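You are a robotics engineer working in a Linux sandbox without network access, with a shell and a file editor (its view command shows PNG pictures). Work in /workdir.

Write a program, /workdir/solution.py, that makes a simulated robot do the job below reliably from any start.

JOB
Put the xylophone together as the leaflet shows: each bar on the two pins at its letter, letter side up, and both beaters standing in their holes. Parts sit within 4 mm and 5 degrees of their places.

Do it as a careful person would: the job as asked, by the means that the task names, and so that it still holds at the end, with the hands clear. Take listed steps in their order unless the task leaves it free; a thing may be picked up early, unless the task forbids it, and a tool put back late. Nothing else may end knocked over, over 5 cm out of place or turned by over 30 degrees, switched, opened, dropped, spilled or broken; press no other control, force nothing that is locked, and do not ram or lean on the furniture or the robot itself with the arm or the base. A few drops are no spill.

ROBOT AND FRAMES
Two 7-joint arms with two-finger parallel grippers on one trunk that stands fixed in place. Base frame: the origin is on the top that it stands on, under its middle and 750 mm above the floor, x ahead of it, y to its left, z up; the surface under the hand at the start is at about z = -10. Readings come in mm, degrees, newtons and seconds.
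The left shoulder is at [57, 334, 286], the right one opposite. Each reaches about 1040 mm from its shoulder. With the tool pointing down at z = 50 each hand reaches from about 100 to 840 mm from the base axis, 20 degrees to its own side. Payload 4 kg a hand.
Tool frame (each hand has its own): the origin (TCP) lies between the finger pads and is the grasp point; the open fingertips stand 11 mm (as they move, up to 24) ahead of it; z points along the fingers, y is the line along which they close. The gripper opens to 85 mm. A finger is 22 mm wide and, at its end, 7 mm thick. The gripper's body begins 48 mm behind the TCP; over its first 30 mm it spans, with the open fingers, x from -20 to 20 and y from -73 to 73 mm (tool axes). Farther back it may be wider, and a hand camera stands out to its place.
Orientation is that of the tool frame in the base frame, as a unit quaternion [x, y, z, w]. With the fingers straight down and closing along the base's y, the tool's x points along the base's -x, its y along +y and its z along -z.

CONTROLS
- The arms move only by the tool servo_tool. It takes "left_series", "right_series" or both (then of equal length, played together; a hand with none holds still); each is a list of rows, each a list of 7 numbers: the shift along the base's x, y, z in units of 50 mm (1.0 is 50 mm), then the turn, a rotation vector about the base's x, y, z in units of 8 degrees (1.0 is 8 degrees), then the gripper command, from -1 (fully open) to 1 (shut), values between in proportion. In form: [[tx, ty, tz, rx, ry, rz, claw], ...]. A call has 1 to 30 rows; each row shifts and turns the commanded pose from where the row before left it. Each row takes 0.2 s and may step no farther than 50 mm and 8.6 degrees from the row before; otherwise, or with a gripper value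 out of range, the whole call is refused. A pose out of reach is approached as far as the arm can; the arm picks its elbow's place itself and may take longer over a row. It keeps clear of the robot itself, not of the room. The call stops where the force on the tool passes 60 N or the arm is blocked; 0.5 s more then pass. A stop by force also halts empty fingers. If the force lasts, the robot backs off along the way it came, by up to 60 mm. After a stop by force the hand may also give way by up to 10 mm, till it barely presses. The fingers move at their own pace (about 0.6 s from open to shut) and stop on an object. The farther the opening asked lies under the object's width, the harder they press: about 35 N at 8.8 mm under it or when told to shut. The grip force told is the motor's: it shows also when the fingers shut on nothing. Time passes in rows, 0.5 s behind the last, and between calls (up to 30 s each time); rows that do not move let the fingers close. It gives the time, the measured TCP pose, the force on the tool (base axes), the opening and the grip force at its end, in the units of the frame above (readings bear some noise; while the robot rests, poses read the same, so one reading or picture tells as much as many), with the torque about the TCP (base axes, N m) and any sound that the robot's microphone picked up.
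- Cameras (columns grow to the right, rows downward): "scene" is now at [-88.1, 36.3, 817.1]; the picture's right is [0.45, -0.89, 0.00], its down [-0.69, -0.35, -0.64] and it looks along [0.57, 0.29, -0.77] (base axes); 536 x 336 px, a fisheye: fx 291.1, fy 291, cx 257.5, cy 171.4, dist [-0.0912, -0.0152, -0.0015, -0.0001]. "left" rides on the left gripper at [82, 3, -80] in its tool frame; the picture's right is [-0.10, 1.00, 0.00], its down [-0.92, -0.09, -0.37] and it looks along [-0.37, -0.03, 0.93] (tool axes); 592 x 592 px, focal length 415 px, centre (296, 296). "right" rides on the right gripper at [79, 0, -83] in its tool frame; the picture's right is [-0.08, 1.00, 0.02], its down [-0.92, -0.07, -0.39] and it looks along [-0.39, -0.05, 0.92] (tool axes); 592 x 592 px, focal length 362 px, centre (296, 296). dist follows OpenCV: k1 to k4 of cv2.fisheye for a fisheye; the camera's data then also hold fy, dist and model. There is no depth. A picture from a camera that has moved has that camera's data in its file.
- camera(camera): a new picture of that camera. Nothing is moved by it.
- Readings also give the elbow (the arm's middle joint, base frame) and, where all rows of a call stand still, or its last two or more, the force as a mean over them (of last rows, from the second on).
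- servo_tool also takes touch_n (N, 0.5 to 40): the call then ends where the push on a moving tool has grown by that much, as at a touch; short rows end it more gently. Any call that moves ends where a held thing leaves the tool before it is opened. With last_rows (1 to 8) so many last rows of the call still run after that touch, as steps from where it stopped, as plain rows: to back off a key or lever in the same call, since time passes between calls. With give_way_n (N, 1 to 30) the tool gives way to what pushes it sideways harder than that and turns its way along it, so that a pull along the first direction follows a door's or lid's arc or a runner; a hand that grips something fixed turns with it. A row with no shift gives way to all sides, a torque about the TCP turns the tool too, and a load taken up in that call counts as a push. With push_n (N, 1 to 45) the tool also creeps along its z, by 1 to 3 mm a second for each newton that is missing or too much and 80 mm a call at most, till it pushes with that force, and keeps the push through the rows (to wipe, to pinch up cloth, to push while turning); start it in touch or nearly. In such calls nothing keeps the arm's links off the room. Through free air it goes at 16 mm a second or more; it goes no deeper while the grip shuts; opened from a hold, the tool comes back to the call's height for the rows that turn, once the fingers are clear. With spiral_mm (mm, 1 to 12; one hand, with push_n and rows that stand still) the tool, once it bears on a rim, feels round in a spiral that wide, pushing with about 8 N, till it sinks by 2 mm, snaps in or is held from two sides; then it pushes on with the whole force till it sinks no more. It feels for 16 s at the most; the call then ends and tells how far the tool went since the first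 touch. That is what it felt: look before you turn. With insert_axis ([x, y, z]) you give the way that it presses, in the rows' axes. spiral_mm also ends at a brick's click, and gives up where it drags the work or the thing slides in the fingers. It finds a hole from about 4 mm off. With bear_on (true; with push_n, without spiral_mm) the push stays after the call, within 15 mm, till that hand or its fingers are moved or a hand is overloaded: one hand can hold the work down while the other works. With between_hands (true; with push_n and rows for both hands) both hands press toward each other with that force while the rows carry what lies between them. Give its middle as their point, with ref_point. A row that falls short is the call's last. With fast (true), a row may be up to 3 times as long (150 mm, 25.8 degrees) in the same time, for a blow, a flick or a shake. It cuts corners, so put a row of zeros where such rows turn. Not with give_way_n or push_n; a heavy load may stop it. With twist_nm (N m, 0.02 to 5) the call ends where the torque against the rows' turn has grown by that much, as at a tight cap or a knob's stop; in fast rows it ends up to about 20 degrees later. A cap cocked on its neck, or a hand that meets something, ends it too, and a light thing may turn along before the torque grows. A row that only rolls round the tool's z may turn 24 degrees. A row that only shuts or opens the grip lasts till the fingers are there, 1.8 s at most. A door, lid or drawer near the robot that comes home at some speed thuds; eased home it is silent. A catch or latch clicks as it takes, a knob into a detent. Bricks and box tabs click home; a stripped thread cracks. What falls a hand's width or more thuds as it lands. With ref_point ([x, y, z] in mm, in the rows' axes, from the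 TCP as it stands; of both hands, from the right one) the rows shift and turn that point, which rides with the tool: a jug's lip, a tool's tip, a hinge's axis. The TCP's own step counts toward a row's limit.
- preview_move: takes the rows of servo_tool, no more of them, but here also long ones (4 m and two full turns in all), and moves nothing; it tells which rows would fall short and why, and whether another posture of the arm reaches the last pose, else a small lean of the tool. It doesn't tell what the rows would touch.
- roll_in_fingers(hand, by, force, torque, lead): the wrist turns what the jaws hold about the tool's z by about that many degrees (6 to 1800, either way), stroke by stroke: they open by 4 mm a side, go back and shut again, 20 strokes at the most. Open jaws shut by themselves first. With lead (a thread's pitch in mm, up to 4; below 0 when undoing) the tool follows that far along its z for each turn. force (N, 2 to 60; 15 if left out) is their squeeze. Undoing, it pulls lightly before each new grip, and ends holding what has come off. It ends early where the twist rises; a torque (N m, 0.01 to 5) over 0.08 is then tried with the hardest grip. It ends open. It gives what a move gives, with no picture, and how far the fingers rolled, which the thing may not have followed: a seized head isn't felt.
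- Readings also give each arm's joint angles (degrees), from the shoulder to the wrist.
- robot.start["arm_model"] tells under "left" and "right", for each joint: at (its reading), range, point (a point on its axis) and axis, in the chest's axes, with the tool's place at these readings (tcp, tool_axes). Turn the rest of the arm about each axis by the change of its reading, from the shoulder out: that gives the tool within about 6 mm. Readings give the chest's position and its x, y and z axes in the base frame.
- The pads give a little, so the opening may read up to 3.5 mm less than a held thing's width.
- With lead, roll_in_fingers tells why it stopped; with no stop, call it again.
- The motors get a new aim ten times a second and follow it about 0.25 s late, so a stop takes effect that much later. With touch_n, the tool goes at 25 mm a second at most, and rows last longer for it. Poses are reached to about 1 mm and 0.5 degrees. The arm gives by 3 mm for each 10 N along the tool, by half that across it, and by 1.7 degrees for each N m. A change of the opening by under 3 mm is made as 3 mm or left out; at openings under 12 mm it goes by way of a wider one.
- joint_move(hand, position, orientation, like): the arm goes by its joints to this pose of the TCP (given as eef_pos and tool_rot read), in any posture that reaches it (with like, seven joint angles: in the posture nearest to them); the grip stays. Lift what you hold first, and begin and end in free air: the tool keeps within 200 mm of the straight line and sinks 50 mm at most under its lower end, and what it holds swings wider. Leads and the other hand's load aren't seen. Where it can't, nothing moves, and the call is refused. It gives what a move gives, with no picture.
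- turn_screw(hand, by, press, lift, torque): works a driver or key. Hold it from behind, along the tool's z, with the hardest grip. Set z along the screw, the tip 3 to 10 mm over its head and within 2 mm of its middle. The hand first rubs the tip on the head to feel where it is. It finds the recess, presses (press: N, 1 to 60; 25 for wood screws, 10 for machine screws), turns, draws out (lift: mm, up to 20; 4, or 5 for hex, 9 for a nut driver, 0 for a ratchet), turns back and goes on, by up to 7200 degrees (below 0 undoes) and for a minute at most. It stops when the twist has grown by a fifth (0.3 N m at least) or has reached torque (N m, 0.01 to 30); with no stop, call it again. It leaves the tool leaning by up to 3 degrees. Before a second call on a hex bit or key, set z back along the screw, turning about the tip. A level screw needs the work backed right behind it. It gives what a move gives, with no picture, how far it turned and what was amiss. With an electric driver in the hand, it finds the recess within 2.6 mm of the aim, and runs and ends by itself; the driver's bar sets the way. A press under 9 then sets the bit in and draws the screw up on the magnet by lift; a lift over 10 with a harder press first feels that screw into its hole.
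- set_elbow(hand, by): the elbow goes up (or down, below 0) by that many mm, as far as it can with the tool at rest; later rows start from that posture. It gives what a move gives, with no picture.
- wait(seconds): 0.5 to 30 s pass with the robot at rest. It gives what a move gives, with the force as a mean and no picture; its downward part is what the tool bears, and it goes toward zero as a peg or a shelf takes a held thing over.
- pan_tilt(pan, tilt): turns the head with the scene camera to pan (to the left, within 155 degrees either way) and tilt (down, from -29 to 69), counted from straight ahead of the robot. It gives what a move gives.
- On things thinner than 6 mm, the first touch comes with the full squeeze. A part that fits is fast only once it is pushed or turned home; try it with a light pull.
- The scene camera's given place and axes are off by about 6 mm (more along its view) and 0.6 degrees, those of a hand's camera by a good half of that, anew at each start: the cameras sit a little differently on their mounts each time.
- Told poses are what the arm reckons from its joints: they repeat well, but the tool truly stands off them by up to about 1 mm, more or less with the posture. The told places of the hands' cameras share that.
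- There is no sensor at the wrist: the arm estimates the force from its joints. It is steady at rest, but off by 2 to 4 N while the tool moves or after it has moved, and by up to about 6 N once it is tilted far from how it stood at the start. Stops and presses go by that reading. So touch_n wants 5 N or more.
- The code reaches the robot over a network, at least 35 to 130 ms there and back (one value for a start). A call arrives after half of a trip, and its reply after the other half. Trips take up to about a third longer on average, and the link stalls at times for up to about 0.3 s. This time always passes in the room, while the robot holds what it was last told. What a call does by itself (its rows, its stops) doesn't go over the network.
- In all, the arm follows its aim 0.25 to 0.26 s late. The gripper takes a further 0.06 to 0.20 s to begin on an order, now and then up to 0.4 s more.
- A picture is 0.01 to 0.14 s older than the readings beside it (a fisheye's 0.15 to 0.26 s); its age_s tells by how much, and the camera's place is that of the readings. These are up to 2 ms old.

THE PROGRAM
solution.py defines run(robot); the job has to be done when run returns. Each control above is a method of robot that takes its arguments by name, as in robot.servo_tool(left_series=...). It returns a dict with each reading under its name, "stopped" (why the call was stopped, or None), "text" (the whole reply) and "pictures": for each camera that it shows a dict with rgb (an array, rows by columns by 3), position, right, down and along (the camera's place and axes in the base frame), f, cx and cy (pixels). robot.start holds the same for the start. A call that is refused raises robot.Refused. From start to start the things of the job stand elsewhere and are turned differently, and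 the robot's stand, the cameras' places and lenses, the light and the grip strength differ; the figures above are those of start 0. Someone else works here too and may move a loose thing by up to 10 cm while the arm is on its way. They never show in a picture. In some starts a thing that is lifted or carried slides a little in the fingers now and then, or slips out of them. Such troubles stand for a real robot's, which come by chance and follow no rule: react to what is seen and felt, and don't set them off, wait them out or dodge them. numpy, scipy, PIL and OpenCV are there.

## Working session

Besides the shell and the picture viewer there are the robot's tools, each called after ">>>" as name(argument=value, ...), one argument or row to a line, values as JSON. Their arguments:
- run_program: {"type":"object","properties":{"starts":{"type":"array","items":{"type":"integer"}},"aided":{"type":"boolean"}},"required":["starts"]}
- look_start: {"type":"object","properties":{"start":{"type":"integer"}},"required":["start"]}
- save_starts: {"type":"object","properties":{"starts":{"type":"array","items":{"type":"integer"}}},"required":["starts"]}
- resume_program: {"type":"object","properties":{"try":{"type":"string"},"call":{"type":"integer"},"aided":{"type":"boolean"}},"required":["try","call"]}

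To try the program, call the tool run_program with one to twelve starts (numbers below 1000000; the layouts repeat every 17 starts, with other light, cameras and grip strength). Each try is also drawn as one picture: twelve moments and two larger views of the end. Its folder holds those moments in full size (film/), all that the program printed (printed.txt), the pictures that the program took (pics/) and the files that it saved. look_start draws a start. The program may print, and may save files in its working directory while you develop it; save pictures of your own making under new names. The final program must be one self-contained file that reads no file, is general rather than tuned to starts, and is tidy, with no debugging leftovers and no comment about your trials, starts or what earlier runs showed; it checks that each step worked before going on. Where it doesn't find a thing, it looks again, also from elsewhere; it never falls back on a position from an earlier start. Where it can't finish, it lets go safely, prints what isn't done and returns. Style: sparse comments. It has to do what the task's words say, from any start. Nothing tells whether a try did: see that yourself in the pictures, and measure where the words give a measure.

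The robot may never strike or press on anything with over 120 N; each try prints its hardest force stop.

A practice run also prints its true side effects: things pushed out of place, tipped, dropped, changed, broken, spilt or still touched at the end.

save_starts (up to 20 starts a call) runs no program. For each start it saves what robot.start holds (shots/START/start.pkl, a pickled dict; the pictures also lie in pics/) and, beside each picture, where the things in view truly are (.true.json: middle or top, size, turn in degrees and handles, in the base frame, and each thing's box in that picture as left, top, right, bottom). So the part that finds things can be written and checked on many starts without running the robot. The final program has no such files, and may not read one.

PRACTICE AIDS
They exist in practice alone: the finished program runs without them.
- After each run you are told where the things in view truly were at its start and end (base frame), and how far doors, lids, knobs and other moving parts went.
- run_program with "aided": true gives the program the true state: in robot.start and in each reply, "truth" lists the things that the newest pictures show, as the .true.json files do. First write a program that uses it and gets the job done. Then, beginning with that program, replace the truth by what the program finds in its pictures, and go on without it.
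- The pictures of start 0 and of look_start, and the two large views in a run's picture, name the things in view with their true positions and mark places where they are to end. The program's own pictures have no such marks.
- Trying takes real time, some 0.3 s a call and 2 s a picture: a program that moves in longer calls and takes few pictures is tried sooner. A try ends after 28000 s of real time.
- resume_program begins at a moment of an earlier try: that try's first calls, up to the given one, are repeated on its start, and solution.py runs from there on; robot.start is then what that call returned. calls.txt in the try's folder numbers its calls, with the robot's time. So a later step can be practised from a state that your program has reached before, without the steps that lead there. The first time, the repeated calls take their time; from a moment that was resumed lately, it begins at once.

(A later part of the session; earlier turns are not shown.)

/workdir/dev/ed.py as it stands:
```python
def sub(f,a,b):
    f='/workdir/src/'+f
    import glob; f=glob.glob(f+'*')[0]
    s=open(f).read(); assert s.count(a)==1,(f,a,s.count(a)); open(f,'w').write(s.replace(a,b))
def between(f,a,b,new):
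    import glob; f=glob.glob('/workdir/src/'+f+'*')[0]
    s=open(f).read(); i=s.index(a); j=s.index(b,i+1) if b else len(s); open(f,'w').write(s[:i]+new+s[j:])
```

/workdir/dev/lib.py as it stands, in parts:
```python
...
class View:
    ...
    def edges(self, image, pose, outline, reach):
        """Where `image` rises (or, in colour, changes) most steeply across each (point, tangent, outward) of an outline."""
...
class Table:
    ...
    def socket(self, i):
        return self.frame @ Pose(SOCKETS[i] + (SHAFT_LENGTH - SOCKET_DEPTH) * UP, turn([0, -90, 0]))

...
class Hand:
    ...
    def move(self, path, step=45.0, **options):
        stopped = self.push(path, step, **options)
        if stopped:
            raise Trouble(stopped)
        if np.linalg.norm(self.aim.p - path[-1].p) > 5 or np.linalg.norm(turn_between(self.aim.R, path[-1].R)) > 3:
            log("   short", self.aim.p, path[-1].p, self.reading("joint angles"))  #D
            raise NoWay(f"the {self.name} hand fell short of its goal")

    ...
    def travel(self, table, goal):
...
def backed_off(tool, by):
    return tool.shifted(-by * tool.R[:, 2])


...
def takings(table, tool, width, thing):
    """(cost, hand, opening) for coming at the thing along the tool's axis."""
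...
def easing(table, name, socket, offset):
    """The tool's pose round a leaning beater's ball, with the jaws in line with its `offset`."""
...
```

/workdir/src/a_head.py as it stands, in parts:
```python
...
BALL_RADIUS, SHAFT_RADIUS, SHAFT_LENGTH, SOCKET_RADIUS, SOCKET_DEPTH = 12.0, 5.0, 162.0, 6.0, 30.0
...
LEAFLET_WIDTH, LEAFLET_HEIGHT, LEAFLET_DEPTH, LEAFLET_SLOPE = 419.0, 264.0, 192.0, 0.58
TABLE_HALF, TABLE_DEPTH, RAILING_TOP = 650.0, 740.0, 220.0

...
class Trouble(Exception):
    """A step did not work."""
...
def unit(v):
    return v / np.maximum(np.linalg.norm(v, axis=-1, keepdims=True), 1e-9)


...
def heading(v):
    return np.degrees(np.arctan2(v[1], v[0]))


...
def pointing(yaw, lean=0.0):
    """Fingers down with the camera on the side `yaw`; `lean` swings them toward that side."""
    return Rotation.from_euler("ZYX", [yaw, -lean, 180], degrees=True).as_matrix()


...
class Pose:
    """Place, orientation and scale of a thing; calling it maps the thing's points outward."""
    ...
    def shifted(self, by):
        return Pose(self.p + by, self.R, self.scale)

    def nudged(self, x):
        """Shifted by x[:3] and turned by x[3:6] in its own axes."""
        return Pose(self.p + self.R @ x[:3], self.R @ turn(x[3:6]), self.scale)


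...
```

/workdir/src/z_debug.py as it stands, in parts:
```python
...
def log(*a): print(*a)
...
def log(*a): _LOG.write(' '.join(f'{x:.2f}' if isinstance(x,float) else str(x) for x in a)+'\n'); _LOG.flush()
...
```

```bash
cd /workdir && cat src/i_job.py
```

```text
# ---------------------------------------------------------------- the job

class Job:
    def __init__(self, robot):
        self.rig = Rig(robot)
        self.hands = {name: Hand(self.rig, name) for name in SIDE}
        self.table, self.abandoned, self.troubles = None, [], {}
        self.measured = self.frame_in_doubt = self.unsettled = False

    def use(self, name):
        """The named hand, once the other is out of its way."""
        for hand in self.hands.values():
            if hand.name != name:
                hand.park()
        if name:
            self.hands[name].unwind()
        return self.hands.get(name)

    def view_from(self, hand, tool):
        hand.travel(self.table, within_reach(hand.name, tool))
        return hand.look()

    def any_view(self, hand, tools, awkward=20, room=25):
        """A list with the view from the first of these poses that the hand can take easily, if there is one."""
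        for tool in (within_reach(hand.name, tool) for tool in tools):
            if strain(hand.name, tool) < awkward and self.table.gaps([tool], hand.spheres()).min() > room:
                with suppress(NoWay):
                    return [self.view_from(hand, tool)]
        return []

    # ---- finding things

    def glance(self, pan):
        self.rig.call("pan_tilt", pan=float(pan), tilt=55)
        return self.rig.look("scene")

    def overview(self, z, scales):
        """Rough poses of the frame and the leaflet, from the head."""
        self.use(None)
        for pan in (0, 25, -25):
            _, frame = spot_frame(self.glance(pan), z, scales)
            view = self.glance(heading(frame.p + [400, 0, 0]) + pan / 3)
            score, frame = spot_frame(view, z, scales)
            seen, leaflet = spot_leaflet(view, frame)
            log("overview", score, frame.p, heading(frame.R[:, 0]), frame.scale, seen, leaflet([0, 96, 0]))  #D
            if score > 0.55 and seen > 0.5:
                return frame, leaflet
        raise Trouble("the frame and the leaflet were not found")

    def lookouts(self, name, farther=False):
        y, side = self.table.middle, SIDE[name]
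        places = ((400, 120, 10), (300, 540, -5), (300, 250, -10), (500, 500, 25)) if farther else ((470, 380, 22), (330, 400, 5))
        return [Pose([x, y + side * out, 380], pointing(0, lean)) for x, out, lean in places]

    def frame_views(self, hand, frame, angles):
        toward, views = heading(frame.p - shoulder(hand.name)), []
        for swing, lean, distance in angles:
            views += self.any_view(hand, [
                hand.viewpoint(frame(30 * UP), distance + farther, toward + SIDE[hand.name] * swing * share, lean + more)
                for more in (0, 8, -12) for share in (1, 0.6) for farther in (0, 80)])
        return views

    def measure(self):
        """Finds the frame exactly, calibrates the hands' cameras on it and notes what lies around."""
        rough, leaflet = self.overview(-5, (0.88, 1.12))
        self.table = Table(rough, leaflet)
        around, views = [], []
        for name in SIDE:
            hand = self.use(name)
            hand.opening = 85.0
            around += [self.view_from(hand, tool) for tool in self.lookouts(name)]
            own = self.frame_views(hand, rough, ((80, 25, 330), (0, -12, 330), (0, 15, 380), (-80, 25, 330)))
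            if len(own) < 2:
                raise Trouble(f"the {name} hand could not look at the frame")
            self.rig.cameras[name].green = np.median([board_green(view, rough) for view in own])
            views += own
        frame, mounts, support = calibrate(views, rough)
        log("calibrated", len(views), frame.p, heading(frame.R[:, 0]), round(frame.scale * 100, 2), support)  #D
        if support < 70:
            raise Trouble("the frame could not be measured")
        self.table = Table(frame, leaflet.shifted(frame.p - rough.p))
        for view in around:
            view.source.mount = mounts[view.source.name]
            view.camera = view.told.nudged(view.source.mount)
            view.source.wood = table_warmth(view, frame) + 0.22
        note(frame=(frame.p, frame.R, frame.scale), cams={n: c.__dict__ for n, c in self.rig.cameras.items()}, leaflet=(self.table.leaflet.p, leaflet.R, leaflet.scale))  #D
        for view in around:
            self.notice_bars(view)
            self.notice_beaters(view)
        self.measured = True

    def in_the_open(self, view, thing):
        return self.table.frame_distance(np.linspace(thing.p, view.camera.p, 100)).min() > 0

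    def notice_bars(self, view):
        """Notes the bars that the view shows lying on the table, and returns them."""
        table = self.table
        bars = find_bars(view, table.frame(BAR_HEIGHT * UP)[2], table.frame.scale)
        bars = {k: bar for k, bar in bars.items() if k not in table.seated and self.in_the_open(view, bar)}
        log("   sees", " ".join(f"{NOTES[k]}({b.dbg[0]:.1f}" + (f",moved {np.linalg.norm(b.p - table.loose[k].p):.1f})" if k in table.loose else ")") for k, b in sorted(bars.items())))  #D
        table.loose.update(bars)
        return bars

    def notice_beaters(self, view):
        table = self.table
        seen = [beater for beater in find_beaters(view, table.frame(17 * UP)[2], table.frame.scale)
                if all(rod_distance(table.socket(i).p, beater.p, view.camera.p) > 20 for i in table.standing)]
        log("   beaters", [b(TIP * 0.46) for b in seen])  #D
        unseen = [old for old in table.beaters if all(np.linalg.norm(old.p - new.p) > 25 for new in seen)]
        table.beaters = (seen + unseen)[:2 - len(table.standing)]
        table.rest = first(spot_rest(view, beater(TIP / 2), table.frame) for beater in seen) or table.rest
        return seen

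    def search(self, found):
        """Looks over the table, from more and more places, until `found()`."""
        names = sorted(SIDE, key=lambda name: self.hands[name].parked)
        for farther, name in itertools.product((False, True), names):
            for tool in self.lookouts(name, farther):
                if found():
                    return
                hand = self.use(name)
                hand.opening = 85.0
                for view in self.any_view(hand, [tool]):
                    self.notice_bars(view)
                    self.notice_beaters(view)
        if not found():
            raise NotFound("it was not found")

    # ---- taking and letting go

    def choose(self, grasps, marks, distance=70):
        """The first grasp that keeps the marks in sight and with which an arm gets to the thing and on to the goal."""
        grasps = [grasp for grasp in grasps if self.hands[grasp.name].sees(grasp.hold(marks) + distance * UP)]
        grasps.sort(key=lambda grasp: grasp.cost + 25 * sum(map(grasp.is_like, self.abandoned)))
        for grasp in grasps[:8] + grasps[8:100:4]:
            hand = self.use(grasp.name)
            hand.opening = grasp.opening
            tool, put = grasp.tool_at(grasp.start), grasp.tool_at(grasp.goal)
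            way = first(hand.routes(self.table, hand.aim, backed_off(tool, 70), hand.spin()))
            carry = first(hand.routes(self.table, tool.shifted(30 * UP), put.shifted(50 * UP)))
            if way and carry and hand.reaches(way, [tool], carry[:1], carry, [put]):
                log("   grasp", grasp.name, "cost", grasp.cost, "hold", grasp.hold.p, turn_between(pointing(0), grasp.hold.R)[1], "open", grasp.opening, "goal", grasp.goal.p, put.R[:, 2])  #D
                return grasp
        return None

    def reach_for(self, hand, tool, lies_right):
        """Goes in until the thing is between the jaws, as `lies_right(view)` has to confirm."""
        hand.move([backed_off(tool, 45), backed_off(tool, 20)], 20.0)
        stopped = hand.push([tool], 5.0, touch_n=9)
        if stopped: log("   touched", hand.pose().p - tool.p)  #D
        blocked = hand.pose().p[2] > tool.p[2] + 4
        if blocked:
            self.table.misses.append(tool([0, 0, 18]))
        if blocked or not lies_right(hand.look()):
            hand.move([backed_off(tool, 70)], 20.0)
            raise Trouble("it is not between the jaws")
        if stopped:
            hand.rise(1.5)

    def grip(self, hand, grasp, width, load, radius):
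        gap = hand.jaws(0)
        log("   gap", gap - width, hand.reading("wrist_force"), hand.reading("joint angles"))  #D
        if abs(gap + 1 - width) > 3:
            self.table.misses.append(hand.aim([0, 0, 18]))
            hand.jaws(grasp.opening)
            raise Trouble("the jaws missed it")
        grasp.hold = hand.pose().inverse() @ grasp.start
        hand.grasp, hand.load = grasp, np.c_[grasp.hold(load), np.full(len(load), radius)]
        self.table.forget(grasp.start)
        hand.rise(30, 10.0)

    def lay_down(self, hand, goal):
        tool = hand.grasp.tool_at(goal)
        hand.travel(self.table, tool.shifted(30 * UP))
        hand.push([tool.shifted(-UP)], 4.0, touch_n=7)
        hand.let_go(hand.grasp.opening)
        hand.move([within_reach(hand.name, backed_off(hand.aim, 70))], 20.0)

    def track_frame(self, view, filled, doubt=3):
        """Brings the frame's pose in line with this view of it, as far as the view bears it out."""
        table = self.table
        frame, support = refit_frame(view, table.frame, filled, doubt)
        log("   frame", table.frame.inverse()(frame.p), turn_between(table.frame.R, frame.R)[2], support)  #D
        if support >= 15:
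            table.frame = Pose([*frame.p[:2], table.frame.p[2]], frame.R, frame.scale)
        return support >= 15

    # ---- bars

    def advance_bar(self, k):
        table = self.table
        self.search(lambda: k in table.loose)
        for ways, act in ((mountings, self.mount_bar), (bar_relayings, self.relay_bar), (draggings, self.drag_bar)):
            grasp = self.choose(ways(table, k), holes_of(k) + BAR_HEIGHT * UP)
            if grasp:
                log("  ", ways.__name__)  #D
                hand = self.hands[grasp.name]
                self.approach_bar(hand, grasp, k)
                act(hand, grasp, k)
                return
        raise Trouble("no hand can take it")

    def approach_bar(self, hand, grasp, k):
        seen = self.notice_bars(self.view_from(hand, backed_off(grasp.tool_at(grasp.start), 70)))
        if k not in seen:
            del self.table.loose[k]
        if k not in seen or apart(same_way_round(seen[k], grasp.start), grasp.start, holes_of(k)) > 6:
            raise Trouble("it is not where it was seen")
        grasp.start = self.table.loose[k] = same_way_round(seen[k], grasp.start)

    def take_bar(self, hand, grasp, k):
        def lies_right(view):
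            seen = fit_held_bar(view, bar, k)
            return seen and apart(seen, bar, holes_of(k)) < 6

        bar = grasp.start
        self.reach_for(hand, grasp.tool_at(bar), lies_right)
        body = points(np.linspace(-0.5, 0.5, 11) * (BAR_LENGTH[k] - 14), [-6, 6], -7)
        self.grip(hand, grasp, BAR_WIDTH * bar.scale, body, 8.0)

    def relay_bar(self, hand, grasp, k):
        self.take_bar(hand, grasp, k)
        self.lay_down(hand, grasp.goal)
        self.notice_bars(hand.look())

    def drag_bar(self, hand, grasp, k):
        tool = grasp.tool_at(grasp.start)
        hand.opening = 0.0
        hand.move([backed_off(tool, 40), tool.shifted(10 * UP)], 15.0)
        if hand.push([tool.shifted(-6 * UP)], 2.0, touch_n=6):
            hand.push([hand.aim.shifted((grasp.goal.p - grasp.start.p) * [1, 1, 0])], 3.0, push_n=8)
        log("   dragged", hand.pose().p - tool.p, hand.reading("wrist_force"))  #D
        hand.push([hand.aim.shifted(20 * UP)], 10.0)
        hand.opening = grasp.opening
        hand.move([within_reach(hand.name, backed_off(hand.aim, 60))], 15.0)
        self.notice_bars(hand.look())

    def line_up_bar(self, hand, grasp, k, height):
        """Holds the bar over its pins; the bar and the frame are measured in the same picture."""
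        for tolerance in (0.7, 0.9, 1.1, 1.3, 1.5):
            view, tool = hand.look(), hand.pose()
            bar = fit_held_bar(view, tool @ grasp.hold, k)
            if bar is None:
                raise Trouble("it is not seen in the jaws")
            grasp.hold = tool.inverse() @ bar
            if not self.track_frame(view, self.table.seated | {k}):
                raise Trouble("the frame is not where it was")
            grasp.goal = same_way_round(self.table.slot(k), bar)
            goal = grasp.goal.shifted(height * UP)
            error = goal(holes_of(k)) - bar(holes_of(k))
            log("   error", (error @ goal.R).ravel())  #D
            if (np.abs(error) < tolerance * np.array([1, 1, 3])).all():
                return
            hand.move([grasp.tool_at(goal)], 10.0)
        raise Trouble("it could not be lined up with its pins")

    def mount_bar(self, hand, grasp, k):
        table = self.table
        self.take_bar(hand, grasp, k)
        pin = (PIN_TOP - SEAT) * table.frame.scale
        hand.travel(table, grasp.tool_at(grasp.goal).shifted((pin + 22) * UP))
        self.frame_in_doubt = True
        self.line_up_bar(hand, grasp, k, pin + 8)
        seat = grasp.tool_at(grasp.goal)
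        # There is no room for a finger beside a seated bar, so there the bar slides the last bit down its pins.
        tips = seat(points([-11, 11], 0, FINGERTIP))[:, 2].min()
        short = 0.5 + (grasp.goal.p[2] - tips if {k - 1, k + 1} & table.seated else 0)
        stopped = hand.push([seat.shifted(min(short, pin - 10) * UP)], 4.0, touch_n=8)
        log("   down", bool(stopped), hand.pose().p - seat.p, short, hand.reading("wrist_force"))  #D
        if stopped and hand.pose().p[2] - seat.p[2] > pin - 8:
            raise Trouble("it did not go onto its pins")
        self.frame_in_doubt = False
        hand.let_go(BAR_WIDTH * table.frame.scale + 8)
        hand.rise(70)
        if not is_seated(hand.look(), table.slot(k), k):
            raise Trouble("it does not sit on its pins")
        table.seated.add(k)

    # ---- beaters

    def advance_beater(self):
        table = self.table
        self.search(lambda: table.beaters)
        rough, socket, name = next_beater(table)
        beater = self.study_beater(self.use(name), rough)
        for ways, act in ((beater_grasps, self.stand_beater), (beater_relayings, self.relay_beater)):
            grasp = self.choose(ways(table, beater, socket), [[BALL_RADIUS, 0, 0]], 0 if ways is beater_grasps else 70)
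            if grasp:
                log("  ", ways.__name__, socket)  #D
                hand = self.hands[grasp.name]
                self.take_beater(hand, grasp)
                act(hand, grasp, socket)
                return
        raise Trouble("no hand can take it")

    def study_beater(self, hand, rough):
        """Measures the beater's height and slope from both of its sides."""
        table, views, beater = self.table, [], None
        hand.opening = 0.0
        for side in (1, -1):
            views += self.any_view(hand, [hand.viewpoint(rough([-80, side * aside, 0]), distance, heading(rough.R[:, 0]) + yaw, lean)
                                          for aside in (85, 55) for distance in (250, 310, 380)
                                          for yaw in (0, 180) for lean in (0, 15, -15)])
        for view in views:
            for seen in self.notice_beaters(view):
                if len(views) == 2 and np.linalg.norm(seen.p - rough.p) < 25:
                    beater = beater or fit_lying_beater(views, seen, view.camera.p)
        table.beaters = [other for other in table.beaters if np.linalg.norm(other.p - rough.p) >= 25]
        if not beater:
            raise Trouble("it is not where it was seen")
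        log("   studied", beater(TIP * 0.46), np.degrees(np.arccos(beater.R[2, 0])))  #D
        table.beaters.append(beater)
        return beater

    def take_beater(self, hand, grasp):
        def lies_right(view):
            seen = fit_beater([view], beater, [3, 3, 2, 0.01, 1, 2], (14, 10, 6, 4, 3), (8, 35, 0))
            return seen and apart(seen, beater, [0 * TIP, TIP / 2]) < 5

        beater = grasp.start
        tool = grasp.tool_at(beater)
        if not lies_right(self.view_from(hand, backed_off(tool, 70))):
            raise Trouble("it is not where it was seen")
        self.reach_for(hand, tool, lies_right)
        self.grip(hand, grasp, 2 * SHAFT_RADIUS * beater.scale, np.linspace(0 * TIP, TIP + [7, 0, 0], 14), 8.0)

    def relay_beater(self, hand, grasp, _):
        self.lay_down(hand, grasp.goal)

    def measure_held_beater(self, hand, grasp, hover):
        """Measures the hold with the tip seen against the green board, near the pose `hover`."""
        table, sight = self.table, hover.R @ (grasp.hold(TIP) - hand.eye.camera.p)
        behind = (hover @ grasp.hold)(TIP)
        behind += sight * (table.frame(BOARD_TOP * UP)[2] - behind[2]) / sight[2]
        backdrops = table.frame([[55, 100, BOARD_TOP], [185, -82, BOARD_TOP], [135, SLOT_Y, BOARD_TOP]])
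        for view in self.any_view(hand, [hover.shifted(backdrop - behind) for backdrop in backdrops] + [hover], 60, 8):
            beater = fit_held_beater(view, hand.pose() @ grasp.hold, hand.pose()([0, 0, 18]))
            if beater:
                grasp.hold = hand.pose().inverse() @ beater
                return
        raise Trouble("it is not seen in the jaws")

    def insert_beater(self, hand, grasp, socket):
        """Whether the beater went to the bottom of its socket."""
        table, lift = self.table, (SOCKET_DEPTH + 42) * UP
        self.measure_held_beater(hand, grasp, grasp.tool_at(grasp.goal).shifted(lift))
        view = self.view_from(hand, grasp.tool_at(grasp.goal).shifted(lift))
        held = hand.pose() @ grasp.hold
        seen = fit_beater([view], held, [3, 0.5, 3, 0.01, 0.01, 0.01], (8, 5, 3), (16, 0, 0))
        if not seen or np.linalg.norm(seen.p - held.p) > 2:
            return False
        frame = fit_socket(view, table.frame, socket)
        if not frame:
            raise Trouble("its hole is not where it was")
        seat = grasp.tool_at(grasp.goal).shifted(frame.p - table.frame.p)
        hand.move([seat.shifted((SOCKET_DEPTH + 10) * UP)], 10.0)
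        hand.push([seat.shifted(-6 * UP)], 3.0, touch_n=7)
        log("   down", hand.pose().p - seat.p, hand.reading("wrist_force"))  #D
        if hand.pose().p[2] - seat.p[2] > 6:
            hand.push([hand.aim] * 2, 1.0, push_n=8, spiral_mm=5, insert_axis=[0, 0, -1])
            log("   spiral", hand.pose().p - seat.p, hand.reading("wrist_force"))  #D
        if hand.pose().p[2] - seat.p[2] > 6:
            hand.push([seat.shifted(lift)], 10.0)
            return False
        return True

    def stand_beater(self, hand, grasp, socket):
        self.frame_in_doubt = True
        if not any(self.insert_beater(hand, grasp, socket) for _ in range(3)):
            raise Trouble("it did not go into its hole")
        self.frame_in_doubt = False
        hand.let_go(24)
        hand.push([backed_off(hand.aim, 50)], 15.0)
        self.inspect_socket(hand, socket)
        if socket not in self.table.standing:
            raise Trouble("it does not stand in its hole")

    def inspect_socket(self, hand, socket):
        """Notes whether a beater stands in the socket, and returns how far its ball is from upright."""
        table, place = self.table, self.table.socket(socket)
        table.standing.add(socket)
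        backdrop, toward = table.frame(SOCKETS[socket] * [1, 1.5, 0]), heading(place.p - shoulder(hand.name))
        tools = [hand.viewpoint(place.p, distance, toward + swing, lean)
                 for distance in (200, 280) for swing in (0, 45, -45, 90, -90) for lean in (0, 15, 30, 45)]
        tools.sort(key=lambda tool: rod_distance(place.p, backdrop, tool(hand.eye.camera.p)))
        for view in (view for skip in range(3) for view in self.any_view(hand, tools[skip::3])):
            beater = fit_standing_ball(view, place)
            log("   ball", beater and beater.p - place.p)  #D
            if beater:
                return (beater.p - place.p) * [1, 1, 0]
        table.standing.remove(socket)
        return 0 * UP

    def straighten_beater(self, socket):
        """If the beater leans in its socket, an open finger eases its ball back over the middle."""
        table, place = self.table, self.table.socket(socket)
        hand = self.use(nearer_hand(place.p))
        offset = self.inspect_socket(hand, socket)
        if np.linalg.norm(offset) < 4.5:
            table.upright |= table.standing & {socket}
            return
        tool = easing(table, hand.name, socket, offset)
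        hand.opening = 2 * BALL_RADIUS * place.scale + 7
        hand.travel(table, backed_off(tool, 50))
        hand.move([tool], 8.0)
        hand.move([tool.shifted(-offset - 3 * unit(offset))] * 3, 1.0)
        hand.move([backed_off(tool.shifted(-offset), 50)], 5.0)

    # ---- the whole

    def relocate_frame(self):
        table, scale = self.table, self.table.frame.scale
        rough, table.leaflet = self.overview(table.frame.p[2], (scale, scale + 0.001))
        if apart(rough, table.frame, LETTERS) > 22:
            table.frame = rough
        hand = self.use(nearer_hand(rough.p))
        hand.opening = 85.0
        for view in self.frame_views(hand, table.frame, ((0, 15, 380),)):
            self.frame_in_doubt = not self.track_frame(view, table.seated, 8)

    def inspect_bars(self):
        """Looks at the whole row of bars and takes those that are missing off the list."""
        table = self.table
        hand = self.use(min(SIDE, key=lambda name: self.hands[name].parked))
        hand.opening, seen = 85.0, set()
        for middle in (3, 8, 0, 11):
            target = table.slot(middle).p
            toward = heading(target - shoulder(hand.name))
            tools = [hand.viewpoint(target, distance, share * toward, lean)
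                     for distance in (330, 400) for share in (0, 0.5, 1) for lean in (10, 25, 40, -5)]
            for view in self.any_view(hand, tools) if table.seated - seen else ():
                self.track_frame(view, table.seated)
                seen |= {k for k in table.seated if bar_likeness(view, table.slot(k), k)[0] > 0.8 and shows_letter(view, table.slot(k))}
        log("   inspected", table.seated - seen)  #D
        table.seated &= seen

    def recover(self):
        """Lays back what a hand still holds and lifts the hand clear."""
        for hand in self.hands.values():
            if not hand.parked:
                self.rig.look("scene"); hand.look()  #D
                hand.push([within_reach(hand.name, hand.aim.shifted(np.clip(300 - hand.aim.p[2], 0, 50) * UP))], 20.0)
                if hand.grasp and hand.reading("finger_gap") > 4:
                    self.abandoned.append(hand.grasp)
                    self.lay_down(hand, hand.grasp.start)
                hand.let_go(40)
        if self.frame_in_doubt:
            self.relocate_frame()

    def insist(self, what, step, done, attempts=8):
        """Repeats the step until its work is done, and notes what last went wrong."""
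        self.troubles.setdefault(what, "it is not in its place")
        for _ in range(attempts):
            if done():
                return
            try:
                if self.unsettled:
                    self.recover()
                self.unsettled = False
                step()
            except Trouble as trouble:
                log("TROUBLE", trouble)  #D
                self.troubles[what], self.unsettled = trouble, True
                if isinstance(trouble, NotFound):
                    return

    def assemble(self):
        table = self.table
        for k in range(12) if not SKIP_BARS else ():
            log("BAR", NOTES[k])  #D
            self.insist(f"bar {NOTES[k]}", lambda: self.advance_bar(k), lambda: k in table.seated)
        for count in (1, 2):
            log("BEATER", count)  #D
            self.insist("beater", self.advance_beater, lambda: len(table.standing) >= count)
        self.insist("bars", self.inspect_bars, lambda: False, 1)
        for socket in (0, 1):
            log("BEATER UP", socket)  #D
            table.standing.add(socket)
            self.insist("beater", lambda: self.straighten_beater(socket), lambda: socket not in table.standing - table.upright)

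    def undone(self):
        if not self.measured:
            return ["frame"]
        return [f"bar {NOTES[k]}" for k in range(12) if k not in self.table.seated] + ["beater"] * (2 - len(self.table.upright))

    def clear_hands(self):
        self.insist("hands", lambda: self.use(None), lambda: all(hand.parked for hand in self.hands.values()), 3)


def run(robot):
    job = Job(robot)
    job.insist("frame", job.measure, lambda: job.measured, 3)
    for _ in range(2):
        if job.measured and job.undone():
            job.assemble()
    job.clear_hands()
    for what in job.undone():
        print(f"Not done: {what} ({job.troubles[what]}).")
```

```bash
cd /workdir && cat src/h_plan.py src/z_debug.py dev/ev.py dev/build.py
```

```text
# ---------------------------------------------------------------- choosing grasps

class Grasp:
    """A hand, the jaws' opening, and a thing's pose in the tool frame, where it is taken and where it is put."""

    def __init__(self, cost, name, opening, hold, start, goal):
        self.cost, self.name, self.opening, self.hold, self.start, self.goal = cost, name, opening, hold, start, goal

    def tool_at(self, thing):
        return thing @ self.hold.inverse()

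    def is_like(self, other):
        return self.name == other.name and apart(self.tool_at(self.goal), other.tool_at(other.goal), 100 * np.eye(3)) < 30


def easiest_first(grasps):
    return sorted((grasp for grasp in grasps if np.isfinite(grasp.cost)), key=lambda grasp: grasp.cost)


def spun(pose, rotvec):
    return Pose(pose.p, pose.R @ turn(rotvec), pose.scale)


def same_way_round(bar, like):
    return bar if bar.R[:, 0] @ like.R[:, 0] > 0 else spun(bar, 180 * UP)


def backed_off(tool, by):
    return tool.shifted(-by * tool.R[:, 2])


def pinch(lean, along, depth, scale):
    """A thing's pose in the tool frame when it is gripped at `along` its x, the fingertips `depth` under its origin."""
    R = pointing(0, lean)
    lowest = FINGERTIP * -R[2, 2] + 11 * abs(R[2, 0])
    return Pose([along - 18 * R[0, 2], 0, lowest - depth], R).inverse() @ Pose(0 * UP, np.eye(3), scale)


def crowding(gaps):
    """Cost of coming near things with the fingers and the hand's body; infinite where they would touch."""
    fingers, body = gaps[..., :12].min(), gaps[..., 12:].min()
    return np.inf if fingers < 0.3 or body < 2 else 6 * max(0, 3 - fingers) + max(0, 15 - body)


def takings(table, tool, width, thing):
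    """(cost, hand, opening) for coming at the thing along the tool's axis."""
    way = [backed_off(tool, by) for by in (0, 20, 70)]
    near, spare = min((crowding(table.gaps(way, hand_spheres(width + spare), thing)) + 1.5 * (12 - spare), spare)
                      for spare in (12, 8, 5))
    near += 40 * sum(np.linalg.norm(tool([0, 0, 18]) - miss) < 8 for miss in table.misses)
    costs = {name: near + max(strain(name, way[0]), strain(name, way[-1])) for name in SIDE}
    return [(cost, name, width + spare) for name, cost in costs.items() if np.isfinite(cost)]


def bar_grasps(table, k, bar, goal):
    """Ways in which one hand can take the bar and bring it to the goal."""
    found, width, itself = [], BAR_WIDTH * bar.scale, table.loose.get(k)
    for lean, along in itertools.product((0, 10, 20, 30, 40, -10), (0, -12, 12, -25, 25)):
        hold = pinch(lean, along, BAR_HEIGHT * bar.scale - 2.5, bar.scale)
        takes, puts = [], []
        for start, end in ((spun(bar, yaw * UP), spun(goal, yaw * UP)) for yaw in (0, 180)):
            takes += [(*taking, start) for taking in takings(table, start @ hold.inverse(), width, itself)]
            tool = end @ hold.inverse()
            body = table.gaps([tool], hand_spheres(width + 10)[16:], itself).min()
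            near = np.inf if body < 2 else max(0, 15 - body)
            puts += [(near + max(strain(name, tool), strain(name, tool.shifted(55 * UP))), name, end) for name in SIDE]
        for (taking, name, opening, start), (putting, other, end) in itertools.product(takes, puts):
            if name == other:
                swing = np.linalg.norm(turn_between(start.R, end.R))
                cost = taking + putting + max(0.6 * lean, -1.5 * lean) + 0.5 * abs(along + 4) + 0.04 * swing
                found.append(Grasp(cost, name, opening, hold, start, end))
    return easiest_first(found)


def mountings(table, k):
    return bar_grasps(table, k, table.loose[k], table.slot(k))


def bar_rim(k):
    return points(np.linspace(-0.5, 0.5, 15) * BAR_LENGTH[k], [-BAR_WIDTH / 2, BAR_WIDTH / 2], -5)


def free_spots(table, thing, goal, lying, body, yaws):
    """Poses in which the thing would lie free on the table, first those that are on its way to the goal."""
    places = points(np.arange(200, 500, 35), table.middle + np.arange(-480, 481, 30), table.frame.p[2])
    between = [350, (thing.p[1] + goal.p[1]) / 2, 0]
    for place, yaw in itertools.product(sorted(places, key=lambda p: np.linalg.norm(p - between)), yaws):
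        spot = Pose(place, turn(yaw * UP), thing.scale) @ lying
        if table.distance(spot(body), thing).min() > 22:
            yield spot


def bar_relayings(table, k):
    """Ways to lay the bar on a free spot from which it can be mounted."""
    bar, slot, found = table.loose[k], table.slot(k), []
    spots = free_spots(table, bar, slot, Pose(BAR_HEIGHT * UP, np.eye(3)), bar_rim(k), (0, 90))
    for spot in itertools.islice(spots, 0, 60, 3):
        onward = bar_grasps(table, k, spot, slot)
        for grasp in bar_grasps(table, k, bar, spot)[:3] if onward else ():
            grasp.cost += onward[0].cost
            found.append(grasp)
    return easiest_first(found)


def draggings(table, k):
    """Ways to draw a hemmed-in bar clear under the shut fingertips."""
    bar, found, presses = table.loose[k], [], []
    for lean, yaw in itertools.product((0, 10, 20, 30, 40), (0, 90, 180, 270)):
        hold = spun(pinch(lean, 0, 0, bar.scale), yaw * UP)
        presses += [(cost + lean + 10 * (yaw % 180 > 0), name, hold) for cost, name, _ in takings(table, bar @ hold.inverse(), 0, bar)]
    for shift in points([0, -30, 30, -60, 60], [0, -10, 10, -20, 20, -30, 30, -60, 60], 0)[1:] @ bar.R.T * [1, 1, 0]:
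        free = [table.distance(bar(bar_rim(k)) + share * shift, bar).min() for share in (0, 0.3, 0.6, 1)]
        moved = bar.shifted(shift)
        onward = bar_grasps(table, k, moved, moved) if min(free) >= min(free[0] - 1, 4) else []
        for cost, name, hold in presses if onward else ():
            cost += strain(name, moved @ hold.inverse()) + onward[0].cost + 0.3 * np.linalg.norm(shift)
            found.append(Grasp(cost, name, 37.0, hold, bar, moved))
    return easiest_first(found)


def beater_hold(table, beater, lean, along, yaw=0):
    """The hold on the shaft at `along`; with a yaw of 0 the ball is on the camera's side."""
    depth = min(7 + abs(lean) / 5, beater([along, 0, 0])[2] - table.frame.p[2] - 2)
    return spun(pinch(lean, 0, depth, beater.scale), yaw * UP) @ Pose([-along, 0, 0], np.eye(3))


def standings(table, hold, socket, beater):
    """(cost, hand, goal) for standing a beater that is held so in the socket, from all sides."""
    found = []
    for angle in range(0, 360, 15):
        goal = spun(table.socket(socket), [angle, 0, 0])
        tool = goal @ hold.inverse()
        way = [tool, tool.shifted(70 * UP), backed_off(tool, 50)]
        costs = {name: max(strain(name, pose) for pose in way) for name in SIDE}
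        if np.isfinite(min(costs.values())):
            gap = table.gaps(way, hand_spheres(24), beater).min()
            found += [(cost + 2 * max(0, 20 - gap), name, goal) for name, cost in costs.items() if gap > 5]
    return found


def beater_grasps(table, beater, socket, leans=(-30, -20, -10, 0, 10), places=range(-104, -39, 8)):
    """Ways in which one hand can take the beater by its shaft and stand it in the socket."""
    found = []
    for lean, along in itertools.product(leans, places):
        hold = beater_hold(table, beater, lean, along)
        takes = takings(table, beater @ hold.inverse(), 2 * SHAFT_RADIUS, beater)
        puts = standings(table, hold, socket, beater) if takes else []
        for (taking, name, opening), (putting, other, goal) in itertools.product(takes, puts):
            if name == other:
                found.append(Grasp(taking + putting + abs(lean + 20) + 0.4 * abs(along + 66), name, opening, hold, beater, goal))
    return easiest_first(found)


def beater_relayings(table, beater, socket):
    """Ways to lay the beater on a free spot from which it can be stood up."""
    lying, found = Pose([75, 0, 12.5], turn([0, -2.7, 0])), []
    spots = free_spots(table, beater, table.socket(socket), lying, np.linspace(TIP, -0.1 * TIP, 12), (0, 90, 180, 270))
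    onward = easiest_first(grasp for spot in itertools.islice(spots, 0, 150, 5)
                           for grasp in beater_grasps(table, spot, socket, [-20], [-64])[:1])
    for lean, along, yaw in itertools.product((0, 15, 30, -15), range(-110, -29, 20), (0, 180)):
        hold = beater_hold(table, beater, lean, along, yaw)
        for (taking, name, opening), then in itertools.product(takings(table, beater @ hold.inverse(), 2 * SHAFT_RADIUS, beater), onward[:6]):
            for putting, other, _ in takings(table, then.start @ hold.inverse(), 2 * SHAFT_RADIUS, beater):
                if name == other:
                    cost = taking + putting + then.cost + abs(lean) + 0.4 * abs(along + 60)
                    found.append(Grasp(cost, name, opening, hold, beater, then.start))
    return easiest_first(found)


def easing(table, name, socket, offset):
    """The tool's pose round a leaning beater's ball, with the jaws in line with its `offset`."""
    others, ball = copy.copy(table), table.socket(socket).p + offset
    others.standing = table.standing - {socket}
    tools = [backed_off(Pose(ball, pointing(heading(offset) + side, lean)), 14) for lean in (0, 20, -20, 40) for side in (90, -90)]
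    ways = [(cost + 100 * tool.R[2, 2], tool) for tool in tools
            for cost, hand, _ in takings(others, tool, 2 * BALL_RADIUS, None) if hand == name]
    if not ways:
        raise Trouble("no hand gets at its ball")
    return min(ways, key=lambda way: way[0])[1]


def next_beater(table):
    """The beater to stand next, with its socket and hand, such that it is least in the way of the other."""
    def easiest(table, beater, socket):
        grasps = beater_grasps(table, beater, socket, (-25, -10, 5), (-85, -66, -45))
        return (grasps[0].cost, grasps[0].name) if grasps else (300, nearer_hand(beater.p))

    options = []
    for beater, socket in itertools.product(table.beaters, {0, 1} - table.standing):
        later = copy.copy(table)
        later.standing, later.beaters = table.standing | {socket}, [other for other in table.beaters if other is not beater]
        cost, name = easiest(table, beater, socket)
        cost += sum(easiest(later, other, 1 - socket)[0] for other in later.beaters)
        options.append((cost, beater, socket, name))
    return min(options, key=lambda option: option[0])[1:]



np.set_printoptions(precision=2,suppress=True,linewidth=200)
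def log(*a): print(*a)
SKIP_BARS=False
#RUNONLY
import pickle, time, traceback
_LOG=open('log.txt','w'); _N=[0]
def log(*a): _LOG.write(' '.join(f'{x:.2f}' if isinstance(x,float) else str(x) for x in a)+'\n'); _LOG.flush()
def keep(rig,name,data):
    pickle.dump((name,{'pictures':{name:data}},{k:v for k,v in rig.readings.items() if k!='pictures'}),open(f'v{_N[0]:03d}.pkl','wb'))
    log(f'  [v{_N[0]:03d} {name} t={rig.readings["time"]:.0f}]'); _N[0]+=1
def note(**k): pickle.dump(k,open('cal.pk','wb'))
_run=run
def run(robot):
    try: _run(robot)
    except Exception: log(traceback.format_exc()); raise
    log('cpu',time.process_time())
    o=robot.camera(camera='scene')
    if 'truth' in o: pickle.dump(o['truth'],open('end.pk','wb'))
import sys; sys.path.insert(0,'dev')
from t1 import *
import re
n=sys.argv[1] if len(sys.argv)>1 else sorted(os.listdir('runs'))[-1][:3]
for run in sorted(glob.glob(f'runs/{n}_*'),key=lambda r:int(re.findall(r'start(\d+)',r)[0])):
    L=open(run+'/log.txt').read().splitlines(); msg=''
    if os.path.exists(run+'/end.pk'):
        T=pickle.load(open(run+'/end.pk','rb')); T=T['things'] if isinstance(T,dict) else T
        F0=cal(run)[0]; t=[t for t in T if t['name']=='xylophone frame'][0]; mv=np.linalg.norm(F0.p[:2]-t['centre'][:2])
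        F=Pose([*t['centre'][:2],t['foot_top_z'][0]],F0.R if abs(wrap(heading(F0.R[:,0])-t['yaw']))<.6 else turn(t['yaw']*UP),F0.scale); tb=Table(F,F); e=[]
        for k in range(12):
            b=[t for t in T if t['name']==('low ' if k<7 else 'high ')+NOTES[k].lower()+' note bar']
            d=np.linalg.norm(tb.slot(k)(-7*UP)-b[0]['centre']) if b else 999; e.append(d)
            if d>3 or b[0]['tilt']>2: msg+=f' BAD {NOTES[k]} {d:.0f}'
        bt=[(round(float(min(np.linalg.norm(tb.socket(i)(TIP*.463)-t['centre']) for i in (0,1))),1),t['tilt']) for t in T if t['name']=='beater']
        msg+=f' frame moved {mv:.1f} bars<={max([x for x in e if x<=3]+[0]):.1f} beaters {bt}'
    print(run[5:],[l for l in L if ' t=' in l][-1].split()[-1],msg); cur=''; v=''
    for l in L:
        if l.startswith(('BAR','BEATER')): cur=l
        if l.startswith('  [v'): v=l[3:7]
        if re.search('TROUBLE|!!|relayings|draggings|spiral|short|Error|STRAY',l): print('    ',cur,v,l.strip()[:110])
import glob,sys,re
src=''.join(open(f).read() for f in sorted(glob.glob('/workdir/src/[a-y]_*.py')))
open('/workdir/dev/lib.py','w').write(src+open('/workdir/src/z_debug.py').read().split('#RUNONLY')[0])
if 'final' in sys.argv: src=''.join(l for l in src.splitlines(True) if not l.rstrip().endswith('#D'))
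else: src+=open('/workdir/src/z_debug.py').read()
if 'lib' not in sys.argv: open('/workdir/solution.py','w').write(src)
```

>>> run_program(
  starts=[3,5,10,13],
  aided=true,
)

```text
start 3: the simulator could not run this start; take another

start 5: the simulator could not run this start; take another

start 10: the simulator could not run this start; take another

start 13: the simulator could not run this start; take another
```

```bash
cd /workdir && python3 -m py_compile solution.py && ls runs | tail -8 && df -h /workdir /tmp && du -sh runs shots; free -g; nproc
```

```text
014_start7
015_start13
016_start1
016_start13
017_start10
017_start13
017_start3
017_start5
Filesystem      Size  Used Avail Use% Mounted on
/dev/vda        252G  4.6G   77G   6% /
/dev/vda        252G  4.6G   77G   6% /
3.1G	runs
151M	shots
               total        used        free      shared  buff/cache   available
Mem:               3           0           3           0           0           3
Swap:              0           0           0
2
```

```bash
cd /workdir && ls -la runs/017_start3 runs/017_start10 | head -30; tail -3 runs/017_start3/log.txt
```

```text
runs/017_start10:
total 15624
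drwxr-xr-x  4 agent agent    4096 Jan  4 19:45 .
drwxr-xr-x 36 agent agent    4096 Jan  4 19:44 ..
drwxr-xr-x  2 agent agent    4096 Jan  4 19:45 .link
-rw-r--r--  1 agent agent     937 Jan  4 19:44 cal.pk
-rw-r--r--  1 agent agent    1736 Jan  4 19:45 log.txt
drwxr-xr-x  2 agent agent    4096 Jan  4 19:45 pics
-rw-r--r--  1 agent agent       0 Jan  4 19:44 printed.txt
-rw-r--r--  1 agent agent   86277 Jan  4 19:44 solution.py
-rw-r--r--  1 agent agent  544644 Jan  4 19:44 v000.pkl
-rw-r--r--  1 agent agent  544516 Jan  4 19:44 v001.pkl
-rw-r--r--  1 agent agent 1055648 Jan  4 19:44 v002.pkl
-rw-r--r--  1 agent agent 1055779 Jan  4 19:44 v003.pkl
-rw-r--r--  1 agent agent 1055899 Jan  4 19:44 v004.pkl
-rw-r--r--  1 agent agent 1055898 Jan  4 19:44 v005.pkl
-rw-r--r--  1 agent agent 1055909 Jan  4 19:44 v006.pkl
-rw-r--r--  1 agent agent 1055772 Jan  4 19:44 v007.pkl
-rw-r--r--  1 agent agent 1055780 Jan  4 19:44 v008.pkl
-rw-r--r--  1 agent agent 1055778 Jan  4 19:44 v009.pkl
-rw-r--r--  1 agent agent 1055781 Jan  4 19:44 v010.pkl
-rw-r--r--  1 agent agent 1055776 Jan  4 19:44 v011.pkl
-rw-r--r--  1 agent agent 1055783 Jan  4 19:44 v012.pkl
-rw-r--r--  1 agent agent 1055899 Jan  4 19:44 v013.pkl
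-rw-r--r--  1 agent agent 1055655 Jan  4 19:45 v014.pkl
-rw-r--r--  1 agent agent 1055781 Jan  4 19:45 v015.pkl

runs/017_start3:
total 13560
drwxr-xr-x  4 agent agent    4096 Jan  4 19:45 .
BAR C
   elbow [-127.2  -15.4 -129.4  111.1  -32.6   77.6  139.1] [-138.2  -12.7 -143.9  111.3  -29.4   74.9  134.8]
   unwind right [-138.2  -12.7 -143.9  111.3  -29.4   74.9  134.8]
```

>>> run_program(
  starts=[3],
  aided=true,
)

```text
start 3: the program ran to its end; ended at 715 s after 492 calls; force stops 0; side effects: none; picture: runs/018_start3/film.png
truly, at the start (base frame, mm): xylophone frame middle [277.0, -99.0, 27.0], turned -75.0 degrees; low c note bar middle [361.0, -593.0, -2.0], turned 108.0 degrees; low d note bar middle [337.0, -426.0, -2.0], turned -87.0 degrees; low e note bar middle [237.0, 255.0, -2.0], turned 77.0 degrees; low f note bar middle [340.0, 432.0, -2.0], turned -88.0 degrees; low g note bar middle [270.0, -475.0, -2.0], turned 92.0 degrees; low a note bar middle [226.0, -547.0, -2.0], turned 102.0 degrees; low h note bar middle [169.0, 203.0, -2.0], turned -87.0 degrees; high c note bar middle [263.0, -383.0, -2.0], turned 102.0 degrees; high d note bar middle [240.0, 161.0, -2.0], turned 94.0 degrees; high e note bar middle [253.0, 342.0, -2.0], turned -92.0 degrees; high f note bar middle [376.0, 234.0, -2.0], turned 4.0 degrees; high g note bar middle [550.0, 184.0, -2.0], turned 83.0 degrees; beater middle [515.0, -448.0, 10.0], turned -4.0 degrees; beater middle [561.0, -455.0, 0.0], turned -20.0 degrees; leaflet middle [597.0, -136.0, 114.0], turned -85.0 degrees
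truly, at the end (base frame, mm): xylophone frame middle [277.0, -99.0, 27.0], turned -75.0 degrees; low c note bar middle [234.0, 93.0, 42.0], turned 105.0 degrees; low d note bar middle [242.0, 58.0, 42.0], turned -76.0 degrees; low e note bar middle [253.0, 23.0, 42.0], turned 105.0 degrees; low f note bar middle [262.0, -12.0, 42.0], turned -74.0 degrees; low g note bar middle [272.0, -46.0, 42.0], turned 106.0 degrees; low a note bar middle [282.0, -80.0, 42.0], turned 105.0 degrees; low h note bar middle [290.0, -114.0, 42.0], turned -76.0 degrees; high c note bar middle [300.0, -149.0, 42.0], turned 107.0 degrees; high d note bar middle [311.0, -183.0, 42.0], turned -74.0 degrees; high e note bar middle [320.0, -218.0, 42.0], turned -74.0 degrees; high f note bar middle [329.0, -251.0, 42.0], turned -73.0 degrees; high g note bar middle [339.0, -286.0, 42.0], turned 105.0 degrees; beater middle [420.0, -202.0, 105.0], turned 115.0 degrees; beater middle [433.0, -262.0, 105.0], turned 115.0 degrees
```

```bash
cd /workdir && python3 dev/ev.py 018; for d in runs/017_*; do echo $d; tail -n 3 $d/log.txt; done; rm -f runs/00*/v*.pkl runs/010*/v*.pkl; du -sh runs
```

```text
018_start3 t=709]  frame moved 1.4 bars<=2.7 beaters [(2.9, 1), (4.3, 0)]
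     BAR F v030 TROUBLE it is not between the jaws
     BAR F v033 TROUBLE it is not where it was seen
runs/017_start10
  [v015 left t=94]
   held fit [ 1.34 -0.38  1.74 -0.01  0.06  0.08] 132 64
   gap -0.14 [0.2 1.1 0.2] [-50.9  34.   17.5 142.6  -7.8  10.2  63.7]
runs/017_start13
BAR C
   grasp left cost 5.69 hold [12.   -0.   11.49] 0.00 open 38.80 goal [ 246.64 -338.44   50.42] [-0. -0. -1.]
   mountings
runs/017_start3
BAR C
   elbow [-127.2  -15.4 -129.4  111.1  -32.6   77.6  139.1] [-138.2  -12.7 -143.9  111.3  -29.4   74.9  134.8]
   unwind right [-138.2  -12.7 -143.9  111.3  -29.4   74.9  134.8]
runs/017_start5
TROUBLE it is not where it was seen
  [v015 scene t=92]
  [v016 right t=92]
3.1G	runs
```

```bash
cd /workdir && grep -n -A32 "^BAR F" runs/018_start3/log.txt | cut -c1-170; tail -n 42 runs/018_start3/log.txt | cut -c1-150; dmesg 2>/dev/null | tail -5; du -sh runs/* | sort -h | tail -4; ls runs/014_start7 | head
```

```text
93:BAR F
94-   grasp left cost 6.23 hold [ 0.   -0.   11.63] 0.00 open 38.56 goal [262.81 -12.38  48.66] [ 0. -0. -1.]
95-   mountings
96-  [v029 left t=190]
97-   sees F(1.6,moved 1.5)
98-  [v030 left t=193]
99-   held fit [-13.99   1.19  21.32   0.    -8.02  -1.2 ] 43 12
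100-TROUBLE it is not between the jaws
101-  [v031 scene t=194]
102-  [v032 left t=194]
103-   grasp left cost 6.45 hold [ 0.   -0.   11.63] 0.00 open 38.56 goal [262.81 -12.38  48.66] [ 0. -0. -1.]
104-   mountings
105-  [v033 left t=199]
106-   sees 
107-TROUBLE it is not where it was seen
108-  [v034 scene t=199]
109-  [v035 left t=199]
110-  [v036 left t=206]
111-   sees F(0.0) H(0.2,moved 2.8) d(-0.1,moved 2.4) e(-0.0,moved 2.7) f(0.0,moved 2.7) g(-0.0,moved 0.2)
112-   beater fit [-1.37 -1.84 -0.01  0.    0.28 -1.09] [14 22  0]
113-   beater fit [-1.02 -2.58 -0.72  0.    0.52 -1.93] [18 17  0]
114-   beater fit [-2.36 -0.73 -0.25 -0.   -0.05  0.19] [14  6  0]
115-   beater fit [ 3.09  2.01 -1.01  0.   -1.4   4.73] [ 9 26  0]
116-   beater fit [ 2.42  1.35 -1.55  0.   -0.   -0.16] [13  7  0]
117-   beater fit [ 3.72  0.1  -1.01  0.    0.24 -0.72] [ 7 16  0]
118-   beaters []
119-   grasp left cost 18.54 hold [-0.79 -0.   13.52] 10.00 open 38.56 goal [262.81 -12.38  48.66] [-0.17 -0.05 -0.98]
120-   mountings
121-  [v037 left t=211]
122-   sees F(1.7,moved 3.0) e(1.3,moved 4.1)
123-  [v038 left t=215]
124-   held fit [ 1.84  0.33  3.09  0.01  0.16 -0.05] 130 62
125-   gap -0.56 [-0.4 -2.6  1.1] [-18.8  34.2   5.3 138.7   2.   16.4  19.6]
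  [v097 right t=560]
   beater fit [-0.17  0.22 -0.51  0.    0.   -0.  ] [32 49 12]
   socket [-0.16 -2.95 -0.  ] [37]
   down [-0.18  0.31  1.84] [ 1.4 -0.2  0.2]
  [v098 right t=572]
   beater fit [ 0.02  2.34  0.72  0.   -0.21  0.16] [40 35 14]
   ball [-3.93  1.31  0.02]
  [v099 right t=578]
   frame [ 2.11 -1.93 -0.1 ] 0.16 66
  [v100 right t=580]
   frame [-1.7  -0.01 -0.12] -0.02 74
   inspected set()
BEATER UP 0
  [v101 right t=583]
   beater fit [ 0.02  0.67 -1.11  0.    1.9   0.85] [38 12 14]
   ball [-13.06  -4.89   0.02]
  [v102 right t=603]
   beater fit [ 0.02  1.61  0.27 -0.    0.15  0.76] [40 80 10]
   ball [-4.52 12.69  0.02]
  [v103 right t=618]
   beater fit [ 0.01  0.28 -1.17  0.    1.22 -0.76] [38 43 13]
   ball [-13.42  -5.05   0.01]
  [v104 right t=637]
   beater fit [ 0.01  2.   -0.13 -0.   -0.86  0.  ] [38 52  6]
   ball [-6.03 12.41  0.01]
  [v105 right t=652]
   beater fit [ 0.01 -0.46 -0.36 -0.    0.05 -1.31] [38 45 14]
   ball [-12.35  -6.47   0.01]
  [v106 right t=671]
   beater fit [ 0.01  1.88  0.68 -0.    0.51 -1.13] [37 62  4]
   ball [-4.37 13.16  0.01]
  [v107 right t=686]
   beater fit [ 0.01  0.41 -0.3  -0.    0.68 -1.27] [39 46 15]
   ball [-13.53  -4.18   0.01]
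  [v108 right t=705]
   beater fit [ 0.    2.   -0.06  0.    1.84  1.93] [38 58 12]
   ball [1.94 0.47 0.  ]
BEATER UP 1
  [v109 right t=709]
   beater fit [ 0.01  1.95  1.36  0.   -0.11 -0.61] [40 32 13]
   ball [-2.48  1.83  0.01]
cpu 21.74
219M	runs/013_start10
229M	runs/014_start1
336M	runs/013_start13
395M	runs/015_start13
cal.pk
calls.txt
end.pk
film
film.png
log.txt
pics
printed.txt
solution.py
v000.pkl
```

View /workdir/runs/018_start3/film.png

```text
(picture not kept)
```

```bash
cd /workdir && cat > /tmp/e.py <<'EOF'
import sys; sys.path.insert(0,'dev')
from ed import *
between('h_','def easing(','def next_beater','''def easing(table, name, socket, offset):
    """The tool's pose behind a leaning beater's ball, which then lies in the notch between the fingers' edges."""
    others, ball = copy.copy(table), table.socket(socket).p + offset
    others.standing = table.standing - {socket}
    tools = [Pose(ball, pointing(heading(side * offset), lean)).nudged([20 * side, 0, -13, 0, 0, 0])
             for lean in (0, 15, -15, 30, -30) for side in (1, -1)]
    ways = [(cost + 100 * tool.R[2, 2], tool) for tool in tools
            for cost, hand, _ in takings(others, tool, BALL_RADIUS, None) if hand == name]
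    if not ways:
        raise Trouble("no hand gets at its ball")
    return min(ways, key=lambda way: way[0])[1]


''')
between('i_','        tool = easing(table, hand.name','    # ---- the whole','''        tool = easing(table, hand.name, socket, offset)
        behind = tool.shifted(6 * unit(offset))
        hand.opening = 1.35 * BALL_RADIUS * place.scale
        hand.travel(table, backed_off(behind, 50))
        hand.move([behind], 10.0)
        hand.move([tool.shifted(-offset)] * 3 + [behind.shifted(-offset)], 1.0)
        hand.move([behind, backed_off(behind, 50)], 10.0)

''')
sub('i_','an open finger eases its ball back over the middle','the fingers ease its ball back over the middle')
sub('a_','TABLE_HALF, TABLE_DEPTH, RAILING_TOP = 650.0','TABLE_HALF, TABLE_DEPTH, RAILING_TOP = 690.0')
sub('z_',"log('cpu',time.process_time())","import resource; log('cpu',time.process_time(),'rss',resource.getrusage(resource.RUSAGE_SELF).ru_maxrss//1024)")
EOF
python3 /tmp/e.py && cat dev/ed.py && sed -i "s/np.linalg.norm(tb.socket(i)(TIP\*.463)-t\['centre'\])/np.linalg.norm((tb.socket(i)(TIP*.463)-t['centre'])*[1,1,.3])/" dev/ev.py && sed -i "s/^    print(run\[5:\]/    msg+=' nudges %d'%(sum(l.startswith('   ball') for l in L[([i for i,l in enumerate(L) if l.startswith('BEATER UP')]+[len(L)])[0]:])-2)\n    print(run[5:]/" dev/ev.py && python3 dev/build.py && python3 dev/ev.py 018 && rm -rf runs/017_* runs/01[1-5]*/v*.pkl runs/0[01][0-5]*/pics; du -sh runs
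```

```text
def sub(f,a,b):
    f='/workdir/src/'+f
    import glob; f=glob.glob(f+'*')[0]
    s=open(f).read(); assert s.count(a)==1,(f,a,s.count(a)); open(f,'w').write(s.replace(a,b))
def between(f,a,b,new):
    import glob; f=glob.glob('/workdir/src/'+f+'*')[0]
    s=open(f).read(); i=s.index(a); j=s.index(b,i+1) if b else len(s); open(f,'w').write(s[:i]+new+s[j:])
018_start3 t=709]  frame moved 1.4 bars<=2.7 beaters [(1.9, 1), (3.8, 0)] nudges 7
     BAR F v030 TROUBLE it is not between the jaws
     BAR F v033 TROUBLE it is not where it was seen
559M	runs
```

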